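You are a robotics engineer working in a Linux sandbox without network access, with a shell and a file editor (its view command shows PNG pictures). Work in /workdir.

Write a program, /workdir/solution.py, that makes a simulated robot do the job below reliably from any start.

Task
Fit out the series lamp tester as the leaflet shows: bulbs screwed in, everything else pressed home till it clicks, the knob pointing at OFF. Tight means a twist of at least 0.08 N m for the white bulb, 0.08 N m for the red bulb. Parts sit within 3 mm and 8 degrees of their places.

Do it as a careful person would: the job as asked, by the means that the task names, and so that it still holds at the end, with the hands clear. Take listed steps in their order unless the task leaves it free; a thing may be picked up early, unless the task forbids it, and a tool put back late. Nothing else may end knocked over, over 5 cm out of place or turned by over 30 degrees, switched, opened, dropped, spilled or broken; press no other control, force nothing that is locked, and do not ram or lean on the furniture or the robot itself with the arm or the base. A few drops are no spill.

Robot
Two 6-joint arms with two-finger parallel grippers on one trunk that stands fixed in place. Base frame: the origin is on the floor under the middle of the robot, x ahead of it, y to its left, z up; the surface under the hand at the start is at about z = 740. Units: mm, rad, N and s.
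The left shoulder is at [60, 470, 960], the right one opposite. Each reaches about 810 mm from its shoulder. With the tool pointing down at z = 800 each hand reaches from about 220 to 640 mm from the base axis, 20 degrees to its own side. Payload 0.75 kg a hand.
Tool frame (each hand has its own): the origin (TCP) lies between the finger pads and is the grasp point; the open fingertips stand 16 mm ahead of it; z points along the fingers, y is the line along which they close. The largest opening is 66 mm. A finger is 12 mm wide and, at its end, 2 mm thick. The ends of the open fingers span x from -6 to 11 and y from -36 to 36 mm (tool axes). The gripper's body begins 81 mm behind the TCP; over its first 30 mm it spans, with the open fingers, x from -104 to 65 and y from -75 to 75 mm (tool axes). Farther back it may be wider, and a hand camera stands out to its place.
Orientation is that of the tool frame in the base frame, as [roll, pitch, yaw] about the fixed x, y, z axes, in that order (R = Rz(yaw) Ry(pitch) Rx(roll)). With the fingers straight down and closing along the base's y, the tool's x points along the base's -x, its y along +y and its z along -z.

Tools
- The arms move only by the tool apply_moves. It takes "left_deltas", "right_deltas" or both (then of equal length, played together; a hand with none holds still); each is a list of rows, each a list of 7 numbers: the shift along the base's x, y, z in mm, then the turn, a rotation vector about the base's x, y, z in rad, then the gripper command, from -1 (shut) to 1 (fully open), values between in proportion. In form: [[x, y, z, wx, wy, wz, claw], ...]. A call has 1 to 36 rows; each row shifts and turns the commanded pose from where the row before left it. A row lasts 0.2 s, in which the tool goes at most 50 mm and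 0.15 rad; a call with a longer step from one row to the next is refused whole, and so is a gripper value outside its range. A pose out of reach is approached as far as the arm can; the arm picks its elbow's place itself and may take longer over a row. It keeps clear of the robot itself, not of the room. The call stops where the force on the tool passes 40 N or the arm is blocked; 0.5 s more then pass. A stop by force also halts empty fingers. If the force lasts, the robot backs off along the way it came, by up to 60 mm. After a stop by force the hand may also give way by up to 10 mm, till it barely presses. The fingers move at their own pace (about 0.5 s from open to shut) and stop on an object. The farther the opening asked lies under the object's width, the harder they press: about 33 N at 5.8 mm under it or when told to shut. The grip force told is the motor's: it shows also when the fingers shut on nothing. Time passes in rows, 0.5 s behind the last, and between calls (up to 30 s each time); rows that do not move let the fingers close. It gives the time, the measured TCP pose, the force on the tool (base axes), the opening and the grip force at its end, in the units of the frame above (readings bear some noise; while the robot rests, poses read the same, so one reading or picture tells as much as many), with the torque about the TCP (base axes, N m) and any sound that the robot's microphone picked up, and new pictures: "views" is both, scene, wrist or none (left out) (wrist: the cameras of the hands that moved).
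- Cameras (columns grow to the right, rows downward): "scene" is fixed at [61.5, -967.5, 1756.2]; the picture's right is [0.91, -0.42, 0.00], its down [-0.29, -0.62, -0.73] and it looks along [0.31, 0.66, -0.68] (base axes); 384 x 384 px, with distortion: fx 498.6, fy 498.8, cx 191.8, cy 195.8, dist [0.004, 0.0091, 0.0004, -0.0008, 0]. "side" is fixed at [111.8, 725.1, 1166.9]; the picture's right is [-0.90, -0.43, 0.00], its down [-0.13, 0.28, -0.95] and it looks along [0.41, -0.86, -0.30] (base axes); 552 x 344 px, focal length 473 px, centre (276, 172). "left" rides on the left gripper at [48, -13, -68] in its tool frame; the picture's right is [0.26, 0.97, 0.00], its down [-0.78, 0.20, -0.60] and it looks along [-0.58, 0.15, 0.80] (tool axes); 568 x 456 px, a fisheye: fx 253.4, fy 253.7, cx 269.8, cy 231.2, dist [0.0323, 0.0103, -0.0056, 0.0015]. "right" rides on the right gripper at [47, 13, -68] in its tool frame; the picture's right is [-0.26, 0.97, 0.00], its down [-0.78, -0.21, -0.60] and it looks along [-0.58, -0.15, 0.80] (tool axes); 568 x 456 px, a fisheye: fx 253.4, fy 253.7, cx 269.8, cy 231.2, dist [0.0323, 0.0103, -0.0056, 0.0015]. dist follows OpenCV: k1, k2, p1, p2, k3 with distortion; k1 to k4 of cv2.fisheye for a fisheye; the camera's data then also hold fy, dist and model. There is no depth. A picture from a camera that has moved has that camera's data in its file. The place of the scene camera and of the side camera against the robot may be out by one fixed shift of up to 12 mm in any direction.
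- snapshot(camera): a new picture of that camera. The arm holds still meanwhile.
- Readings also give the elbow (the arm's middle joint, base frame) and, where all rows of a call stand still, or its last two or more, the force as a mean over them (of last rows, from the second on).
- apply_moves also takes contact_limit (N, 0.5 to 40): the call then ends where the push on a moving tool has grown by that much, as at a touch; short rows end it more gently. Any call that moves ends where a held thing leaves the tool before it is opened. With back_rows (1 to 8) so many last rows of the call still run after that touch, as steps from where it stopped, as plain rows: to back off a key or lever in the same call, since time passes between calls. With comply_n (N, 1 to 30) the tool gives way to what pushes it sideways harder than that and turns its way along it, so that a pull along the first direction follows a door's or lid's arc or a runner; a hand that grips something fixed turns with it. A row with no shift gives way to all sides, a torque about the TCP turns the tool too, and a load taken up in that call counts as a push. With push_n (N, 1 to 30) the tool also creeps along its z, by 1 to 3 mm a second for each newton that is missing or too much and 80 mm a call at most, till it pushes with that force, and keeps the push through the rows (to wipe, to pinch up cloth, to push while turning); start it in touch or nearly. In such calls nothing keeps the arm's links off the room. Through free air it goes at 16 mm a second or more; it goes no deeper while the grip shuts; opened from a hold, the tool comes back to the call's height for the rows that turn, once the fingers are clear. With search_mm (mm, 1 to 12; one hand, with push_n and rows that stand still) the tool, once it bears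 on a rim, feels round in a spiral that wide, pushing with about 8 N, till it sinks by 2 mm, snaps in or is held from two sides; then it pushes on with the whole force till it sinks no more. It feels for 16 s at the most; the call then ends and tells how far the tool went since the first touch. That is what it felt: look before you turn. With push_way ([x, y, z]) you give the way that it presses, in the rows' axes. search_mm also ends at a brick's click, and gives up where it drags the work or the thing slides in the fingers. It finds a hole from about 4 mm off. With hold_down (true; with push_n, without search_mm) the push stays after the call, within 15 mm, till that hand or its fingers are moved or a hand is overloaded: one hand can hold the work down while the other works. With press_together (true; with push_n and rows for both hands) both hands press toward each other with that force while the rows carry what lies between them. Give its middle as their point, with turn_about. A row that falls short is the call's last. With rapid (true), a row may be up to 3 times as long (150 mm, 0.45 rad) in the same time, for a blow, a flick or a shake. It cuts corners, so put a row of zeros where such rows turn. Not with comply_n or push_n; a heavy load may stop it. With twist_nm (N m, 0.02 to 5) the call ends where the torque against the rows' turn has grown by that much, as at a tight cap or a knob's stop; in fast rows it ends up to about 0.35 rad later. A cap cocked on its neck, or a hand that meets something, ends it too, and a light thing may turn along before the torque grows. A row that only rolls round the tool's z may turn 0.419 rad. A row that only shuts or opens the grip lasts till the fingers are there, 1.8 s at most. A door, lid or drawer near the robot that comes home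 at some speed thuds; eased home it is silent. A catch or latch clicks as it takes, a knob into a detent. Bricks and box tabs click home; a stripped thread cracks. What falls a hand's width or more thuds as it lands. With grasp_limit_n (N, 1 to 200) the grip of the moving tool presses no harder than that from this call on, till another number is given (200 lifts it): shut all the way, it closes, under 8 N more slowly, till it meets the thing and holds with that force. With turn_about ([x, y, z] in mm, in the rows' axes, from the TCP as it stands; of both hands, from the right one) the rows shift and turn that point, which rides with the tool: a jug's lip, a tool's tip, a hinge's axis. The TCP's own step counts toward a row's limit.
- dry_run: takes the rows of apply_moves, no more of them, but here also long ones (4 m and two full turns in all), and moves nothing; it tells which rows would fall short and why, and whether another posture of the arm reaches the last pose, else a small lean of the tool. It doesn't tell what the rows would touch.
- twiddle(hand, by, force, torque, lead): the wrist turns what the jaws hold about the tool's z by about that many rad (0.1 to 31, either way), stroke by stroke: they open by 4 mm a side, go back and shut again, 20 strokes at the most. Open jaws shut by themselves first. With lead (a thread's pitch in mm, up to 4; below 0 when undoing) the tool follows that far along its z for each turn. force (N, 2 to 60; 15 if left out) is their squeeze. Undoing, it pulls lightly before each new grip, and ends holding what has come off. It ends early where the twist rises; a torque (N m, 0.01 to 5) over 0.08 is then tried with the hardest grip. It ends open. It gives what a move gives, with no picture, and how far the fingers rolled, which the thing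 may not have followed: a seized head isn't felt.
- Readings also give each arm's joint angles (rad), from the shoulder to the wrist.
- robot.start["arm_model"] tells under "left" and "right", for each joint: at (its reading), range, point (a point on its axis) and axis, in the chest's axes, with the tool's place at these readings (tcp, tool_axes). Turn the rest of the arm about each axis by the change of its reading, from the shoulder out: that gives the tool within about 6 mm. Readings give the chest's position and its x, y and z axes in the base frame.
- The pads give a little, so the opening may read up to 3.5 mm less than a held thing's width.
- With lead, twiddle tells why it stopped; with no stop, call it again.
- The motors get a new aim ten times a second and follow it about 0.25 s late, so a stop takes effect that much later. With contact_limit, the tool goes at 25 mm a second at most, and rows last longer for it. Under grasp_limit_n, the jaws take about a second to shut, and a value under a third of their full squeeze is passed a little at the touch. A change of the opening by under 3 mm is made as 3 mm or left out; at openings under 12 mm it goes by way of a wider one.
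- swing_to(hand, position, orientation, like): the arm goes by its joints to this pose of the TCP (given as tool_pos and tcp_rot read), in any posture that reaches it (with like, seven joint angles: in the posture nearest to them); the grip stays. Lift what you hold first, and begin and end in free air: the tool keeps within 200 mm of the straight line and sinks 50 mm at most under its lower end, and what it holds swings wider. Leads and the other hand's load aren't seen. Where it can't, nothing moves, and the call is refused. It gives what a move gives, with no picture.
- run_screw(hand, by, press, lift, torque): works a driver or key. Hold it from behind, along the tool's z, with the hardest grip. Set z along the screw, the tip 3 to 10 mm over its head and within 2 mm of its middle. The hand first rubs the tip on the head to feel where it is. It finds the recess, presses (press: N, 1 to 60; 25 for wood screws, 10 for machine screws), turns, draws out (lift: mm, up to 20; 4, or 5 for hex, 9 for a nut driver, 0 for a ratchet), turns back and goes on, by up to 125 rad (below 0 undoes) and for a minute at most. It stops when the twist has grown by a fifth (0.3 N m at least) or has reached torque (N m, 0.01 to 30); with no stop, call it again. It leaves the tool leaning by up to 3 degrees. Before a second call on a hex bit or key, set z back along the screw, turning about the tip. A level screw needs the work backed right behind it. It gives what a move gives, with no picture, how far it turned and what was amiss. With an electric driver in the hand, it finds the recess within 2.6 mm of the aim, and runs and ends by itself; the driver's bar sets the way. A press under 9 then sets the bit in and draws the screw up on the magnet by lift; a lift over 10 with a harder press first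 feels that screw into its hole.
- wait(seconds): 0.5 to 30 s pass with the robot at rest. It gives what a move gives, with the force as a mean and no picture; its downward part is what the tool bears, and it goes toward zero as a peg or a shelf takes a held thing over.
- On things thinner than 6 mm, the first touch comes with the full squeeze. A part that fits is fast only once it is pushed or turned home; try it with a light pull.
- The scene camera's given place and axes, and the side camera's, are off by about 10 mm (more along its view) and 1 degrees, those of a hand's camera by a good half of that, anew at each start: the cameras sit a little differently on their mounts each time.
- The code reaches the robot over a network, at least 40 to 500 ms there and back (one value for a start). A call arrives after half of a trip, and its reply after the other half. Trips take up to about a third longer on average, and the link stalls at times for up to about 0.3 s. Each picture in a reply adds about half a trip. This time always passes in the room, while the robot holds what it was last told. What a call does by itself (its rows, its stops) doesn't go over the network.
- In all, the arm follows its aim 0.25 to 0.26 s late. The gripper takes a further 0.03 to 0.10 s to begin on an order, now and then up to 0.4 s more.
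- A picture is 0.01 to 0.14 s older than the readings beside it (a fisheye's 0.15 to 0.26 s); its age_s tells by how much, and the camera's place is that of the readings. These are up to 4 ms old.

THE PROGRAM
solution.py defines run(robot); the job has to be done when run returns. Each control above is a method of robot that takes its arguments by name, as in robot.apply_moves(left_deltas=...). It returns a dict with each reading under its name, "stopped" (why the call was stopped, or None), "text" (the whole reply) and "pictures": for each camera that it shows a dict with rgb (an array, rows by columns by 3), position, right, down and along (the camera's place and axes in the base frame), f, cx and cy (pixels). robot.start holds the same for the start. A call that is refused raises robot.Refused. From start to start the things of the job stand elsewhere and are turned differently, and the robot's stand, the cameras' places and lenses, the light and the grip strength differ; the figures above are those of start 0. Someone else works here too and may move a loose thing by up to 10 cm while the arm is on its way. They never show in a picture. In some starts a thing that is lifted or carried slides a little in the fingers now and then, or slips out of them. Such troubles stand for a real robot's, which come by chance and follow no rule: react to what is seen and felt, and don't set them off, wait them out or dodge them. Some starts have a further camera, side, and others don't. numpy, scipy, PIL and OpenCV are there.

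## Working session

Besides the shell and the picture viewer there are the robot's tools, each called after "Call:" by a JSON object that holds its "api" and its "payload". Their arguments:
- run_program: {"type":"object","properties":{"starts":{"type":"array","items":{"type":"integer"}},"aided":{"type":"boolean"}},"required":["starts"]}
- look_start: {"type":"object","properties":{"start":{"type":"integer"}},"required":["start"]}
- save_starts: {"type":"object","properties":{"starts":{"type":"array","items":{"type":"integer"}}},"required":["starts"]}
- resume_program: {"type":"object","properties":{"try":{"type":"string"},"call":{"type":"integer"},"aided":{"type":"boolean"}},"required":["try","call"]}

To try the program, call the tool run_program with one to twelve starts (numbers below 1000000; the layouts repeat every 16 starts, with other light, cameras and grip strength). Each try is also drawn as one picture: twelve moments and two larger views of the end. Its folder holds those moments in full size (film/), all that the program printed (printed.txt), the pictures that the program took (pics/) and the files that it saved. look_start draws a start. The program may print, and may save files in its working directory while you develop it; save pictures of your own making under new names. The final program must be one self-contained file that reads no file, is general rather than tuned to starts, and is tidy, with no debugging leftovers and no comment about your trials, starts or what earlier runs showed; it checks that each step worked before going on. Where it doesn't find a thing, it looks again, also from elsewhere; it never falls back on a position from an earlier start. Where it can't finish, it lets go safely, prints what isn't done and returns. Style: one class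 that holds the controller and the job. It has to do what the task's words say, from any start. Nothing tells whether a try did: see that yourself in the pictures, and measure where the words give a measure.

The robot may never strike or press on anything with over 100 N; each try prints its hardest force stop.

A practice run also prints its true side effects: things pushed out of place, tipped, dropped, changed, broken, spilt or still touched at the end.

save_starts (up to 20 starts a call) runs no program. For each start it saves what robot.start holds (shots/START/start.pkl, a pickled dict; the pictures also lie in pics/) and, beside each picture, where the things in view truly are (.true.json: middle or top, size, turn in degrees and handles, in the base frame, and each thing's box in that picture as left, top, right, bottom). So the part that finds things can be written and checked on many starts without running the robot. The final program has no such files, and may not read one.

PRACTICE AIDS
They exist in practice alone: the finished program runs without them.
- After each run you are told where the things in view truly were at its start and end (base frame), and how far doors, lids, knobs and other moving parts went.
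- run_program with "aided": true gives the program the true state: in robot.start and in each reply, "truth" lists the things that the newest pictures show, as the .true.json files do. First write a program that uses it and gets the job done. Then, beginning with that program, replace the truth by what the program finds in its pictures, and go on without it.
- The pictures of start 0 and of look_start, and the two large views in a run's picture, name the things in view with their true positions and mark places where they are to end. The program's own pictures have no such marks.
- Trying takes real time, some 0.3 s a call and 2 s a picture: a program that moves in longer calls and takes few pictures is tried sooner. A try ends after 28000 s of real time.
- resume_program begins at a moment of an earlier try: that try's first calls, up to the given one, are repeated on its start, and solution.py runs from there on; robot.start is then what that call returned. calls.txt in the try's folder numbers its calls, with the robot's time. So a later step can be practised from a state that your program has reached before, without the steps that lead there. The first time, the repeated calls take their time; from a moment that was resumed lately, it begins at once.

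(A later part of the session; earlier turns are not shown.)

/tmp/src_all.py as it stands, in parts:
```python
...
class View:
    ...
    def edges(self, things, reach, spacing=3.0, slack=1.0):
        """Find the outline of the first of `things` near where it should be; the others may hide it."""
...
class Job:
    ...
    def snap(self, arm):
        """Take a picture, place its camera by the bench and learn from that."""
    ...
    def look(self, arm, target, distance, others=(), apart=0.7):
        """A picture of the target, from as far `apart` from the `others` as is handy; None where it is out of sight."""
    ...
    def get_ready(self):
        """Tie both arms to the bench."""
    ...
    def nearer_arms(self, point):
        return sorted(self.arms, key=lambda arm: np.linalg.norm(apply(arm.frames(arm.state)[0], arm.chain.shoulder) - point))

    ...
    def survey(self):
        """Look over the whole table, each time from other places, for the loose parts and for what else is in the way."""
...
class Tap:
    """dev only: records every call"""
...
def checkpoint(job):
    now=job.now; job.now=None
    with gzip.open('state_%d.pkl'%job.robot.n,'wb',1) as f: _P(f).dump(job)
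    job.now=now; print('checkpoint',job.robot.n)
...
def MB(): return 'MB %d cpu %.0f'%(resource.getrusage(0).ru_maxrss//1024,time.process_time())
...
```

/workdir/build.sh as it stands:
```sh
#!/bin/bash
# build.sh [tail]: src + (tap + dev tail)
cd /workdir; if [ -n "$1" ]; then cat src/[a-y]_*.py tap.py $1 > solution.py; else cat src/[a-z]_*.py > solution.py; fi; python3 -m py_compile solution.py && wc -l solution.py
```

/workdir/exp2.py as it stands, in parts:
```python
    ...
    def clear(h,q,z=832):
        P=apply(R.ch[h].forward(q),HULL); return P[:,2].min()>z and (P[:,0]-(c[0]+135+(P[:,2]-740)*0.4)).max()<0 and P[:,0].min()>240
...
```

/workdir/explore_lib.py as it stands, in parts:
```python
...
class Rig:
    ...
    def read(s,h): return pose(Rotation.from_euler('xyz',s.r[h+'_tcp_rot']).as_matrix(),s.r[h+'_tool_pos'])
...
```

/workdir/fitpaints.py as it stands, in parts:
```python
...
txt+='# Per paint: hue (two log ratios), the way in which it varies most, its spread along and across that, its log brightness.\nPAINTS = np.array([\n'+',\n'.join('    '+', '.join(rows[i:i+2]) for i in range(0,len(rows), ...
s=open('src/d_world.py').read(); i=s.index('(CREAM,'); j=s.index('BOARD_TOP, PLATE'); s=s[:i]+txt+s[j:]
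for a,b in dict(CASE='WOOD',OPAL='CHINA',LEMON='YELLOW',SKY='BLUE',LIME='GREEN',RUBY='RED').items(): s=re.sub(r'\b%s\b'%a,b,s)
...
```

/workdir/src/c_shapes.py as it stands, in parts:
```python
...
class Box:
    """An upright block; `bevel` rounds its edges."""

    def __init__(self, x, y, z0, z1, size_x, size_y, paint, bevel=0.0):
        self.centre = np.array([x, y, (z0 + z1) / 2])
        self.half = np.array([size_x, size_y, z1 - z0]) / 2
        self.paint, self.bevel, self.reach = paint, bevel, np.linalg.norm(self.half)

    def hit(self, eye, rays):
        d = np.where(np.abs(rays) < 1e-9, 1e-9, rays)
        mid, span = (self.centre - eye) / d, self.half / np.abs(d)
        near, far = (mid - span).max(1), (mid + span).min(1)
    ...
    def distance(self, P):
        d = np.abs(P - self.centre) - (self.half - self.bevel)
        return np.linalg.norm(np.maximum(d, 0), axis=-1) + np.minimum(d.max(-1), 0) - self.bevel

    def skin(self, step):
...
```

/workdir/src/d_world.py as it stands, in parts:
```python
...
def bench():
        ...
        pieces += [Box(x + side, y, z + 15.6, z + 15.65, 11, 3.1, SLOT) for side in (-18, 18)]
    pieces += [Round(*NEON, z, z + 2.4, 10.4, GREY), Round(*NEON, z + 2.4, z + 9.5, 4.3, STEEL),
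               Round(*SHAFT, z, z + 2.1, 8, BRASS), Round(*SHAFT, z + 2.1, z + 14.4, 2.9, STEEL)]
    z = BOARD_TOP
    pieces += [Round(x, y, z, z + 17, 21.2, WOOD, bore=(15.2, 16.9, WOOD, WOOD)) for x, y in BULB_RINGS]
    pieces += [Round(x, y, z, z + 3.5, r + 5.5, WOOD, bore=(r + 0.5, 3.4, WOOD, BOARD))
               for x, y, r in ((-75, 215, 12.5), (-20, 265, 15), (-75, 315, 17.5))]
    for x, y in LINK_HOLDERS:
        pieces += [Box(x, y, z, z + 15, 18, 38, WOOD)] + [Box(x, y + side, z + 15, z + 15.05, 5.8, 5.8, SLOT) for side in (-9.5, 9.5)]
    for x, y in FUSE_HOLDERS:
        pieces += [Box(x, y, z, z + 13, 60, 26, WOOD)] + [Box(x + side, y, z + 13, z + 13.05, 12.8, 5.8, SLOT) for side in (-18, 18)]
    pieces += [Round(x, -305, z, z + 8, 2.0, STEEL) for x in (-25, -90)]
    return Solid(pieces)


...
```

```bash
cd /workdir; cat src/a_kin.py src/b_cam.py src/f_vision.py; cat dev.py
```

```text
import time

import cv2
import numpy as np
from scipy import ndimage
from scipy.spatial.transform import Rotation

# ---------------------------------------------------------------- geometry

EX, EY, EZ = np.eye(3)


def unit(v):
    v = np.asarray(v, float)
    return v / np.maximum(np.linalg.norm(v, axis=-1, keepdims=True), 1e-12)


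def turn(w):
    """Rotation matrix of a rotation vector."""
    return cv2.Rodrigues(np.asarray(w, float))[0]


def rotvec(R):
    return Rotation.from_matrix(R[:3, :3]).as_rotvec()


def pose(R=np.eye(3), p=np.zeros(3)):
    T = np.zeros(np.broadcast_shapes(np.shape(R)[:-2], np.shape(p)[:-1]) + (4, 4))
    T[..., :3, :3], T[..., :3, 3], T[..., 3, 3] = R, p, 1
    return T


def at(*p):
    return pose(p=np.array(p, float))


def inv(T):
    R = np.swapaxes(T[..., :3, :3], -1, -2)
    return pose(R, -(R @ T[..., :3, 3:])[..., 0])


def apply(T, pts):
    """The points under a pose, or under each of a stack of poses."""
    origin = T[..., :3, 3]
    return pts @ np.swapaxes(T[..., :3, :3], -1, -2) + (origin[..., None, :] if np.ndim(pts) > 1 else origin)


def shifted(T, d):
    return pose(T[..., :3, :3], T[..., :3, 3] + d)


def nudged(T, x):
    """T shifted by x[:3] and turned about its origin by x[3:], in its parent's axes."""
    return pose(turn(x[3:]) @ T[:3, :3], T[:3, 3] + x[:3])


def difference(A, B):
    """The nudge that takes B to A."""
    return np.r_[A[:3, 3] - B[:3, 3], rotvec(A[:3, :3] @ B[:3, :3].T)]


def turned_about(T, point, w):
    R = turn(w)
    return pose(R @ T[:3, :3], point + R @ (T[:3, 3] - point))


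def frame(z, x_hint):
    """Axes with the given z, and x as near to the hint as possible."""
    z = unit(z)
    x = np.asarray(x_hint, float) - z * np.dot(x_hint, z)
    if np.linalg.norm(x) < 1e-6:
        x = np.cross(z, EY if abs(z[1]) < 0.9 else EX)
    x = unit(x)
    return np.c_[x, np.cross(z, x), z]


def angle_between(a, b):
    return float(np.arccos(np.clip(np.dot(unit(a), unit(b)), -1, 1)))


def rot(axis, a):
    """The rotation about a coordinate axis (0, 1 or 2), for an angle or an array of angles."""
    R = np.zeros(np.shape(a) + (3, 3))
    i, j = (axis + 1) % 3, (axis + 2) % 3
    R[..., axis, axis], R[..., i, i], R[..., j, j], R[..., j, i], R[..., i, j] = 1, np.cos(a), np.cos(a), np.sin(a), -np.sin(a)
    return R


def rot_x(a):
    return rot(0, a)


def rot_y(a):
    return rot(1, a)


def rot_z(a):
    return rot(2, a)


def combinations(*values):
    return [g.ravel() for g in np.meshgrid(*values, indexing="ij")]


def around(n):
    return np.arange(n) * 2 * np.pi / n


def wrap(a):
    return (a + np.pi) % (2 * np.pi) - np.pi


class Chain:
    """Kinematics of one arm: waist, shoulder, elbow and a three-axis wrist. Takes stacks of postures and poses."""

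    JOINTS = [0, 1, 3, 4, 5, 6]
    UPPER, BEND, FORE, HAND = np.hypot(300.0, 60.0), np.arctan2(60.0, 300.0), 300.0, 199.75

    def __init__(self, model, chest):
        self.shoulder = np.array(model["point"][1]) + chest
        self.sign = np.sign(model["axis"][0][2])
        self.low, self.high = np.array(model["range"])[self.JOINTS].T

    def forward(self, q):
        q, s = np.moveaxis(q, -1, 0), self.sign
        waist = rot_z(s * q[0])
        upper, fore = waist @ rot_y(q[1] + self.BEND), waist @ rot_y(q[1] + q[2])
        R = fore @ rot_z(s * q[3]) @ rot_y(q[4]) @ rot_z(s * q[5])
        return pose(R, self.shoulder + self.UPPER * upper[..., 2] + self.FORE * fore[..., 2] + self.HAND * R[..., 2])

    def inverse(self, T):
        """The posture with the elbow up and the wrist bent down; out of reach, the arm is straight."""
        s = self.sign
        w = T[..., :3, 3] - self.HAND * T[..., :3, 2] - self.shoulder
        c = np.clip(((w * w).sum(-1) - self.UPPER ** 2 - self.FORE ** 2) / (2 * self.UPPER * self.FORE), -1, 1)
        bend, waist = np.arccos(c), np.arctan2(w[..., 1], w[..., 0])
        upper = np.arctan2(np.hypot(w[..., 0], w[..., 1]), w[..., 2]) - np.arctan2(self.FORE * np.sin(bend), self.UPPER + self.FORE * c)
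        M = rot_y(-upper - bend) @ rot_z(-waist) @ T[..., :3, :3]
        return np.stack([s * waist, upper - self.BEND, bend + self.BEND, s * np.arctan2(M[..., 1, 2], M[..., 0, 2]),
                         np.arccos(np.clip(M[..., 2, 2], -1, 1)), s * np.arctan2(M[..., 2, 1], -M[..., 2, 0])], -1)

    def margin(self, q):
        """How far, in rad, a posture is from the joints' ends, from a straight elbow and from a straight wrist."""
        limits = np.minimum(q - self.low, self.high - q).min(-1) - 0.03
        return np.minimum(limits, np.minimum(q[..., 2] - self.BEND - 0.3, q[..., 4] - 0.2))

    def lag(self, q, way):
        """How far a joint's aim is ahead of it when it has last moved that way: by its sag and by its friction."""
        elbow = 0.65 * np.sin(q[1] + q[2]) + 0.25 * self.forward(q)[:3, 2] @ rot_z(self.sign * q[0]) @ EX
        loads = np.array([0, 1.1 * np.sin(q[1] + self.BEND) + elbow, elbow, 0, 0, 0])
        return way * (np.array([0.003, 0.003, 0.002, 0.003, 0.002, 0.003]) + 0.0065 * np.abs(loads)) - 0.015 * loads


# ---------------------------------------------------------------- pictures

class Lens:
    """A fisheye's projection, in the camera's own axes."""

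    def __init__(self, picture):
        self.f = np.array([picture["f"], picture.get("fy", picture["f"])])
        self.c = np.array([picture["cx"], picture["cy"]])
        self.k = np.array(picture["dist"])
        self.height, self.width = picture["rgb"].shape[:2]
        self.angles = np.linspace(0, 1.6, 400)
        self.radii = self.radius(self.angles)
        v, u = np.mgrid[:self.height, :self.width]
        self.pixels = np.stack([u, v], -1).astype(float)
        self.rim = np.hypot(u - self.c[0], v - self.c[1]) > 1.15 * self.f[0]
        self.rim[[0, -1]] = self.rim[:, [0, -1]] = True

    def radius(self, a):
        a2, k = a * a, self.k
        return a * (1 + a2 * (k[0] + a2 * (k[1] + a2 * (k[2] + a2 * k[3]))))

    def project(self, P):
        r = np.maximum(np.hypot(P[..., 0], P[..., 1]), 1e-9)
        a = np.minimum(np.arctan2(r, P[..., 2]), 1.6)
        return P[..., :2] * (self.radius(a) / r)[..., None] * self.f + self.c

    def rays(self, uv):
        m = (np.asarray(uv, float) - self.c) / self.f
        r = np.maximum(np.hypot(m[..., 0], m[..., 1]), 1e-9)
        a = np.interp(r, self.radii, self.angles)
        return np.concatenate([m * (np.sin(a) / r)[..., None], np.cos(a)[..., None]], -1)


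# ---------------------------------------------------------------- seeing

def tones(rgb):
    """Hue as two log ratios, and log brightness."""
    v = np.log(np.maximum(rgb, 0) + 12.0)
    return np.stack([v[..., 0] - v[..., 1], v[..., 2] - v[..., 1], v.mean(-1)], -1)


def mismatch(tone, paint):
    """The squared distance of tones from a paint, in units of its spread."""
    p, light = PAINTS[paint], tone[..., 2]
    warmer = WARMER_IN_SHADE[paint] * np.maximum(4.1 - light, 0)
    a, b = tone[..., 0] - p[..., 0] - warmer, tone[..., 1] - p[..., 1] + warmer
    c, s = np.cos(p[..., 2]), np.sin(p[..., 2])
    hue = (((a * c + b * s) / p[..., 3]) ** 2 + ((b * c - a * s) / p[..., 4]) ** 2) / np.maximum(5.0 - light, 1) ** 2
    return hue + (np.maximum(p[..., 5] - light, 0) / 0.12) ** 2 + (np.maximum(light - p[..., 6], 0) / 0.1) ** 2


def likeness(tone, paint, slack=1.0):
    """How well tones suit a paint, from 0 to 1."""
    return 1 / (1 + (mismatch(tone, paint) / (12 * slack ** 2)) ** 2)


def density(tone, paint):
    p = PAINTS[paint]
    return 0.16 / (1 + mismatch(tone, paint) / 6) ** 4 / (p[..., 3] * p[..., 4] * (p[..., 6] - p[..., 5] + 0.3))


def sample(image, uv):
    flat = uv.reshape(-1, 2).astype(np.float32)
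    n, depth = len(flat), image.shape[2:]
    grid = np.resize(flat, (n // 1024 + 1, 1024, 2))
    return cv2.remap(image, grid, None, cv2.INTER_LINEAR).reshape(-1, *depth)[:n].reshape(uv.shape[:-1] + depth)


class View:
    """One picture of a hand's camera, with the camera's pose."""

    def __init__(self, rgb, lens, camera, fingers, gain):
        self.raw, self.lens, self.camera, self.fingers = rgb, lens, camera, fingers
        self.hidden = (cv2.dilate(fingers, np.ones((7, 7), np.uint8)) > 0) | lens.rim
        self.balance(gain)

    def balance(self, gain):
        self.image = np.uint16(cv2.GaussianBlur(self.raw * np.float32(64 * np.asarray(gain)), (0, 0), 0.6))

    @property
    def eye(self):
        return self.camera[:3, 3]

    def project(self, P):
        return self.lens.project((P - self.eye) @ self.camera[:3, :3])

    def rays(self, uv):
        return self.lens.rays(uv) @ self.camera[:3, :3].T

    def sees(self, uv):
        u, v = np.round(uv[..., 0]).astype(int), np.round(uv[..., 1]).astype(int)
        ok = (u >= 0) & (u < self.lens.width) & (v >= 0) & (v < self.lens.height)
        ok[ok] = ~self.hidden[v[ok], u[ok]]
        return ok

    def colours(self, uv):
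        return sample(self.image, uv) / np.float32(64)

    def cast(self, things, uv):
        """Depth, thing, piece and paint behind each pixel; `things` lists (solid, pose)."""
        rays = self.rays(uv)
        depth, (thing, piece, paint) = np.full(len(uv), np.inf), np.full((3, len(uv)), -1)
        for k, (solid, T) in enumerate(things):
            d, i, p = solid.cast((self.eye - T[:3, 3]) @ T[:3, :3], rays @ T[:3, :3])
            first = d < depth
            depth[first], thing[first], piece[first], paint[first] = d[first], k, i[first], p[first]
        return depth, thing, piece, paint

    def normals(self, P, ways):
        uv = self.project(P)
        return uv, unit(self.project(P + 0.01 * ways) - uv)[:, ::-1] * [1, -1]

    def edges(self, things, reach, spacing=3.0, slack=1.0):
        """Find the outline of the first of `things` near where it should be; the others may hide it."""
        solid, T = things[0]
        P, ways, owner = solid.outline((self.eye - T[:3, 3]) @ T[:3, :3], spacing / self.lens.f[0])
        P = apply(T, P)
        uv, normal = self.normals(P, ways @ T[:3, :3].T)
        ok = self.sees(uv)
        P, uv, normal, owner = P[ok], uv[ok], normal[ok], owner[ok]
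        _, thing, piece, paint = self.cast(things, np.r_[uv - 0.7 * normal, uv + 0.7 * normal])
        own, paint = ((thing == 0) & (piece == np.tile(owner, 2))).reshape(2, -1), paint.reshape(2, -1)
        ok = own.any(0) & ((paint[0] != paint[1]) | (thing.reshape(2, -1) != 0).any(0))
        flip = ~own[0]
        normal[flip], paint[:, flip] = -normal[flip], paint[::-1, flip]
        return Edges(self, P[ok], uv[ok], normal[ok], paint[0, ok], paint[1, ok], reach, slack)


class Edges:
    """Model points and, across each, the places in the picture that look like its edge."""

    def __init__(self, view, P, uv, normal, inner, outer, reach, slack):
        self.P, self.uv, self.normal, self.inner, self.outer, self.view = P, uv, normal, inner, outer, view
        t = np.arange(-reach - 3, reach + 4)
        line = uv[:, None] + t[:, None] * normal[:, None]
        along = normal[:, None, ::-1] * [0.6, -0.6]
        c = (view.colours(line + along) + view.colours(line - along)) / 2
        slope = np.linalg.norm(c[:, 2:] - c[:, :-2], axis=-1)[:, 1:-1]
        before, here, after = slope[:, :-2], slope[:, 1:-1], slope[:, 2:]
        a, b = c[:, 1:-5], c[:, 5:-1]
        step = np.linalg.norm(b - a, axis=-1) / (np.linalg.norm(a + b, axis=-1) / 2 + 30)
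        seen = view.sees(line)
        i, j = np.nonzero((here >= before) & (here > after) & (step > 0.06) & seen[:, 1:-5] & seen[:, 5:-1])
        a, b = tones(a[i, j]), tones(b[i, j])
        suits = likeness(a, inner[i], slack)
        beyond = np.where(outer[i] >= 0, likeness(b, outer[i], slack), 0.8)
        beyond *= np.clip(1.3 - likeness(b, inner[i], slack) / (suits + 0.02), 0.1, 1)
        score = np.zeros(here.shape)
        score[i, j] = np.clip(step[i, j] / 0.25, 0, 1) * np.sqrt(suits * beyond)
        shift = (before - after) / np.minimum(2 * (before - 2 * here + after), -1e-6)
        best = np.argsort(-score, 1)[:, :3]
        self.score = np.take_along_axis(score, best, 1)
        self.offset = np.take_along_axis(t[3:-3] + np.clip(shift, -0.5, 0.5), best, 1)

    def jacobian(self, pivot):
        g = np.stack([((self.view.project(self.P + 0.01 * e) - self.uv) * self.normal).sum(1) for e in np.eye(3)], 1) * 100
        return np.c_[g, np.cross(self.P - pivot, g)]


def agreement(offset, score, moved, scale):
    """For each model point: its best edge's weight and offset, were the point moved so."""
    w = score / (1 + ((offset - moved[..., None]) / scale) ** 2) ** 2
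    best = w.argmax(-1)[..., None]
    return np.take_along_axis(w, best, -1)[..., 0], np.take_along_axis(np.broadcast_to(offset, w.shape), best, -1)[..., 0]


def align(edge_sets, pivot, prior, pull, scales, start=None):
    """The nudge about `pivot` that lays model edges on seen ones, held toward `pull` by the weights `prior`.

    Also gives the information from the edges alone and the share of them that was found."""
    J = np.concatenate([e.jacobian(pivot) for e in edge_sets])
    offset, score = (np.concatenate([getattr(e, name) for e in edge_sets]) for name in ("offset", "score"))
    x = np.zeros(6) if start is None else start
    for scale in scales:
        w, target = agreement(offset, score, J @ x, scale)
        w = w / (4 * scale ** 2)
        H = J.T @ (J * w[:, None])
        x = np.linalg.solve(H + prior, J.T @ (w * target) + prior @ pull)
    return x, H, agreement(offset, score, J @ x, 1.5)[0].sum() / (len(J) + 5)


def weights(shift, angle):
    """Information of a pose known to so many mm and rad."""
    return np.diag(np.r_[np.ones(3) / np.square(shift), np.ones(3) / np.square(angle)])


def moved(T, pivot, x):
    return shifted(turned_about(T, pivot, x[3:]), x[:3])


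def locate_camera(view, things, shift, angle):
    """Correct the view's camera by the first of `things`, from a pose good to about `shift` and `angle`."""
    guess, prior = view.camera, weights(shift, angle)
    reach = int(np.clip(3 * view.lens.f[0] * np.hypot(angle, shift / 200), 4, 36))
    slack = 1.0 if reach < 10 else 1.6
    while True:
        edges = view.edges(things, reach, 3.0 if reach < 10 else 7.0, slack)
        if len(edges.P) < 30:
            view.camera = guess
            return np.zeros((6, 6)), 0.0
        start = None
        if reach > 12:
            turns = np.stack(np.meshgrid(*[np.linspace(-1, 1, 15) * reach / view.lens.f[0]] * 3), -1).reshape(-1, 3)
            few = slice(None, None, len(edges.P) // 250 + 1)
            votes = agreement(edges.offset[few], edges.score[few], turns @ edges.jacobian(view.eye)[few, 3:].T, reach / 6)[0]
            start = np.r_[0, 0, 0, turns[votes.sum(1).argmax()]]
        scales = np.geomspace(reach / 3.5, max(reach / 12, 0.6), 10)
        x, H, found = align([edges], view.eye, prior, difference(view.camera, guess), scales, start)
        view.camera = nudged(view.camera, -x)
        if reach <= 3:
            return H, found
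        reach = max(3, reach // 3)


def locate_mount(lens, mount, shots):
    """The camera's pose on the hand, from (picture, opening) pairs that show the fingers against something light."""
    given = mount
    for reach in (48, 32, 16, 8, 4, 3):
        sets = []
        for rgb, gap in shots:
            view = View(rgb, lens, mount, np.zeros(rgb.shape[:2], np.uint8), 1.0)
            mask = finger_mask(lens, mount, gap)
            P, ways = finger_edges(gap)
            uv, normal = view.normals(P, ways)
            ok = view.sees(uv + 4 * normal) & view.sees(uv - 4 * normal)
            P, uv, normal = P[ok], uv[ok], normal[ok]
            a, b = (mask[tuple(np.round(uv + s * normal).astype(int).T[::-1])] for s in (-1.6, 1.6))
            normal[b > a] *= -1
            ok = a != b
            sets.append(Edges(view, P[ok], uv[ok], normal[ok], np.full(ok.sum(), BLACK), np.full(ok.sum(), -1), reach, 2.0))
        x, _, found = align(sets, mount[:3, 3], weights(6, 0.015), difference(mount, given), np.geomspace(reach, reach / 6, 10))
        mount = nudged(mount, -x)
    return mount, found


def plan_view(view, solid, height):
    """The rough pose of the bench in a view whose camera is given in the robot's frame, and how well it matches."""
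    cell, paints = 4.0, (CREAM, CREAM, RED, BLUE, GREEN, YELLOW, BOARD)
    x, y = np.meshgrid(np.arange(50, 1100, cell), np.arange(-750, 750, cell), indexing="ij")
    uv = view.project(np.stack([x, y, np.full_like(x, height + PLATE)], -1))
    tone, seen = tones(view.colours(uv)), view.sees(uv)
    maps = [cv2.GaussianBlur(np.float32(likeness(tone, paint, 1.5) * seen), (0, 0), 1.5) for paint in paints]
    u, v = combinations(*[np.arange(-50, 51) * cell] * 2)
    best = 0.0, None
    for yaw in np.radians(np.arange(-32, 33, 4)):
        top = solid.cast(np.array([0, 0, 1e5]), unit(np.c_[u, v, np.full_like(u, PLATE - 1e5)] @ rot_z(yaw)))[2].reshape(101, 101)
        score = 0
        for paint, seen_paint in zip(paints, maps):
            mask = top == paint
            template = np.float32(mask / max(mask.sum(), 1) - ~mask / (~mask).sum())
            score = score + np.sqrt(cv2.filter2D(seen_paint, -1, template, borderType=cv2.BORDER_CONSTANT).clip(0)) / len(paints)
        k = score.argmax()
        if score.flat[k] > best[0]:
            best = score.flat[k], pose(rot_z(yaw), [x.flat[k], y.flat[k], height])
    return best


def white_balance(view, things, casts):
    """Balance the view by the plate and the board in it; `casts` gathers the camera's colour cast over its pictures."""
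    uv = view.lens.pixels[::8, ::8].reshape(-1, 2)
    uv = uv[view.sees(uv)]
    paint, colours, exposures = view.cast(things, uv)[3], sample(view.raw, uv), []
    for which, wanted in ((CREAM, [215, 202, 167]), (BOARD, [132, 108, 73])):
        if (paint == which).sum() > 80:
            seen = np.median(colours[paint == which], 0)
            gain = np.log(wanted / np.maximum(seen, 1))
            exposures.append(gain[1])
            if seen.max() < 235:
                casts.append(gain - gain[1])
    gain = np.exp(np.median(casts or [np.zeros(3)], 0) + np.clip(np.mean(exposures or [0]), -0.3, 0.3))
    view.balance(gain)
    return gain
import glob,pickle,json,sys,os
open('/tmp/src_all.py','w').write(''.join(open(f).read() for f in sorted(glob.glob('/workdir/src/[a-z]_*.py')))+open('/workdir/tap.py').read()); exec(compile(open('/tmp/src_all.py').read(),'/tmp/src_all.py','exec'))
from mon import mon
np.set_printoptions(suppress=True,linewidth=200,precision=2)
def campose(p):
    R=np.c_[p['right'],p['down'],p['along']]; U,_,V=np.linalg.svd(R); return pose(U@V,p['position'])
def toolpose(r,h): return pose(Rotation.from_euler('xyz',r[h+'_tcp_rot']).as_matrix(),r[h+'_tool_pos'])
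def snaps(run): return [e for e in pickle.load(open(f'/workdir/runs/{run}/log.pkl','rb')) if e[0]=='snap']
def ortho(pic,T,z,x0,x1,y0,y1,s):
    L=Lens(pic); X,Y=np.meshgrid(np.arange(x1,x0,-1/s),np.arange(y1,y0,-1/s),indexing='ij')
    uv=L.project(apply(inv(T),np.stack([X,Y,X*0+z],-1))).astype(np.float32)
    return cv2.remap(pic['rgb'][...,::-1].copy(),uv[...,0],uv[...,1],cv2.INTER_CUBIC)
def calls(run):
    out=[]
    with open(f'/workdir/runs/{run}/calls.pkl','rb') as f:
        while True:
            try: e=pickle.load(f)
            except (EOFError,pickle.UnpicklingError): return out
            if e[2] and e[2].get('pictures'):
                for p in e[2]['pictures'].values(): p['rgb']=cv2.imdecode(np.frombuffer(p['rgb'],np.uint8),1)
            out.append(e)
class Done(BaseException): pass
class Replay:
    class Refused(Exception): pass
    def __init__(s,run,stop=10**9):
        s.c=[e for e in calls(run) if e[0]!='note']; s.start=s.c[0][2]; s.n=0; s.stop=stop
    def note(s,*a): pass
    def __getattr__(s,name):
        def call(**kw):
            s.n+=1
            if s.n>=min(len(s.c),s.stop): raise Done()
            assert s.c[s.n][0]==name,(s.n,name,s.c[s.n][0]); return s.c[s.n][2]
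        return call
def loadviews(run):
    lens={h:Lens(p) for h,p in calls1(run)['pictures'].items() if h in('left','right')}; V=[]
    for h,png,cam,f,gain,found in pickle.load(open(f'/workdir/runs/{run}/views.pkl','rb')):
        v=View(cv2.imdecode(np.frombuffer(png,np.uint8),1),lens[h],cam,np.unpackbits(f).reshape(456,568),gain); v.hand=h; v.found=found; V.append(v)
    return V
def calls1(run):
    e=pickle.load(open(f'/workdir/runs/{run}/calls.pkl','rb'))[2]
    for p in e['pictures'].values(): p['rgb']=cv2.imdecode(np.frombuffer(p['rgb'],np.uint8),1)
    return e
def draw(v,things,s=1,box=None,only=None):
    im=cv2.resize(np.clip(v.image/64,0,255).astype(np.uint8)[...,::-1],None,fx=s,fy=s,interpolation=cv2.INTER_CUBIC)
    for k in (range(len(things)) if only is None else only):
        e=v.edges([things[k]]+things[:k]+things[k+1:],2,3.0 if s<3 else 2.0)
        for u in e.uv: cv2.circle(im,tuple(int(round((c+.5)*s-.5)) for c in u),0 if s<3 else 1,(255,0,255),-1)
    if box is not None:
        c,r=box; u,w=v.project(np.array(c,float)); im=cv2.getRectSubPix(im,(2*r*s,2*r*s),((u+.5)*s,(w+.5)*s))
    return im
```

```bash
cd /workdir; cp -r src src_bak6; python3 - <<'E'
import re
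def sub(f,a,b,n=1):
    s=open(f).read(); assert s.count(a)>=1,(f,a); open(f,'w').write(s.replace(a,b) if n==0 else s.replace(a,b,n))
sub('src/c_shapes.py','''    """An upright block; `bevel` rounds its edges."""

    def __init__(self, x, y, z0, z1, size_x, size_y, paint, bevel=0.0):''','''    """An upright block; `bevel` rounds its edges, and `slots` are the mouths, as flat blocks, of holes through it."""

    def __init__(self, x, y, z0, z1, size_x, size_y, paint, bevel=0.0, slots=()):''')
sub('src/c_shapes.py','''self.paint, self.bevel, self.reach = paint, bevel, np.linalg.norm(self.half)''','''self.paint, self.bevel, self.slots, self.reach = paint, bevel, slots, np.linalg.norm(self.half)''')
sub('src/c_shapes.py','''        return np.linalg.norm(np.maximum(d, 0), axis=-1) + np.minimum(d.max(-1), 0) - self.bevel
''','''        distance = np.linalg.norm(np.maximum(d, 0), axis=-1) + np.minimum(d.max(-1), 0) - self.bevel
        for slot in self.slots:
            distance = np.maximum(distance, (slot.half - np.abs(P - slot.centre))[..., :2].min(-1))
        return distance
''')
sub('src/d_world.py','''        pieces += [Box(x, y, z, z + 15, 18, 38, WOOD)] + [Box(x, y + side, z + 15, z + 15.05, 5.8, 5.8, SLOT) for side in (-9.5, 9.5)]
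''','''        slots = [Box(x, y + side, z + 15, z + 15.05, 5.8, 5.8, SLOT) for side in (-9.5, 9.5)]
        pieces += [Box(x, y, z, z + 15, 18, 38, WOOD, slots=slots), *slots]
''')
sub('src/d_world.py','''        pieces += [Box(x, y, z, z + 13, 60, 26, WOOD)] + [Box(x + side, y, z + 13, z + 13.05, 12.8, 5.8, SLOT) for side in (-18, 18)]
''','''        slots = [Box(x + side, y, z + 13, z + 13.05, 12.8, 5.8, SLOT) for side in (-18, 18)]
        pieces += [Box(x, y, z, z + 13, 60, 26, WOOD, slots=slots), *slots]
''')
E
cat surv.py; cat u3.py; df -h /workdir | tail -1; du -sh runs
```

```text
def run(robot):
    job=Job(Tap(robot)); V=[]; snap=job.snap
    job.get_ready()
    def keep(arm):
        v=snap(arm); V.append((arm.name,cv2.imencode('.png',v.raw)[1].tobytes(),v.camera,np.packbits(v.fingers),arm.gain,v.found)); return v
    job.snap=keep; job.survey(); del job.snap
    pickle.dump(V,open('views.pkl','wb')); pickle.dump(job.robot.all,open('truth.pkl','wb')); checkpoint(job)
from u2 import *
for s,c,k in ((3,(71,-331,15),'link'),(3,(-103,-372,14),'knob'),(4,(81,-307,28),'link'),(5,(-115,-334,20),'fuse'),(8,(-135,-324,15),'knob'),(10,(-100,-225,30),'link'),(11,(95,-331,15),'link'),(12,(125,-367,9),'link')):
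    job=state(SURV[s]); C=[Clues(v,B) for v in loadviews(SURV[s])]; kind=K[k]; c=np.array(c,float)
    for p in job.parts:
        if p.kind.paint not in (BAKELITE,kind.paint):
            for cl in C: cl.explain(p)
    S=spots(C,kind,((-300,260),(-520,520)),60); d=np.linalg.norm(S[:,:2]-c[:2],axis=1); i=d.argmin()
    T,sure=size_up(C,kind,S[i],SC,job.fixed)
    print(s,k,'rank',i,'of',len(S),'d',S[i]-c,'sure %.2f'%sure,None if T is None else (mid(kind,T)-c).round(), 'before:',S[:i].astype(int).tolist()[:12])
/dev/vda        252G  3.6G   78G   5% /
2.1G	runs
```

```bash
cd /workdir; cat > surv2.py <<'E'
import sys
def run(robot):
  with open('log.txt','w',buffering=1) as f:
    out,sys.stdout=sys.stdout,f
    job=Job(Tap(robot)); V=[]; snap=job.snap
    job.get_ready()
    def keep(arm):
        v=snap(arm); V.append((arm.name,cv2.imencode('.png',v.raw)[1].tobytes(),v.camera,np.packbits(v.fingers),arm.gain,v.found)); return v
    job.snap=keep; job.survey()
    pickle.dump(V,open('views.pkl','wb')); pickle.dump(job.robot.all,open('truth.pkl','wb')); del job.snap; checkpoint(job); job.snap=keep
    tr=list(job.robot.all); c=np.array([t for t in tr if t['name']=='series lamp tester'][0]['centre']); c[2]=740
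    kindof=lambda n:next((k for k in job.kinds if all(w in n for w in k.split()) and 'coil' not in n),None)
    todo=[(kindof(t['name']),np.array(t['centre'])-c,t) for t in tr if kindof(t['name'])]
    todo+=[(p.kind.name,p.middle,None) for p in job.parts if min(np.linalg.norm(p.middle-m) for _,m,_ in todo)>30]
    todo.sort(key=lambda e:e[1][1])
    with open('close.pkl','wb') as g:
      for k,m,t in todo:
        V.clear(); views=[]; arm=job.nearer_arms(m)[0]
        try:
            for _ in range(4 if k in('link','knob','fuse','lens') or t is None else 3):
                view=job.look(arm,m,170,views,1.0) or job.look(arm,m,240,views,1.0)
                if view is None: break
                views.append(view)
        except Trouble as e: print('TROUBLE',e)
        pickle.dump((k,m,t,V),g); print(k,m,len(V),MB())
    sys.stdout=out
E
./build.sh surv2.py
```

```text
2149 solution.py
```

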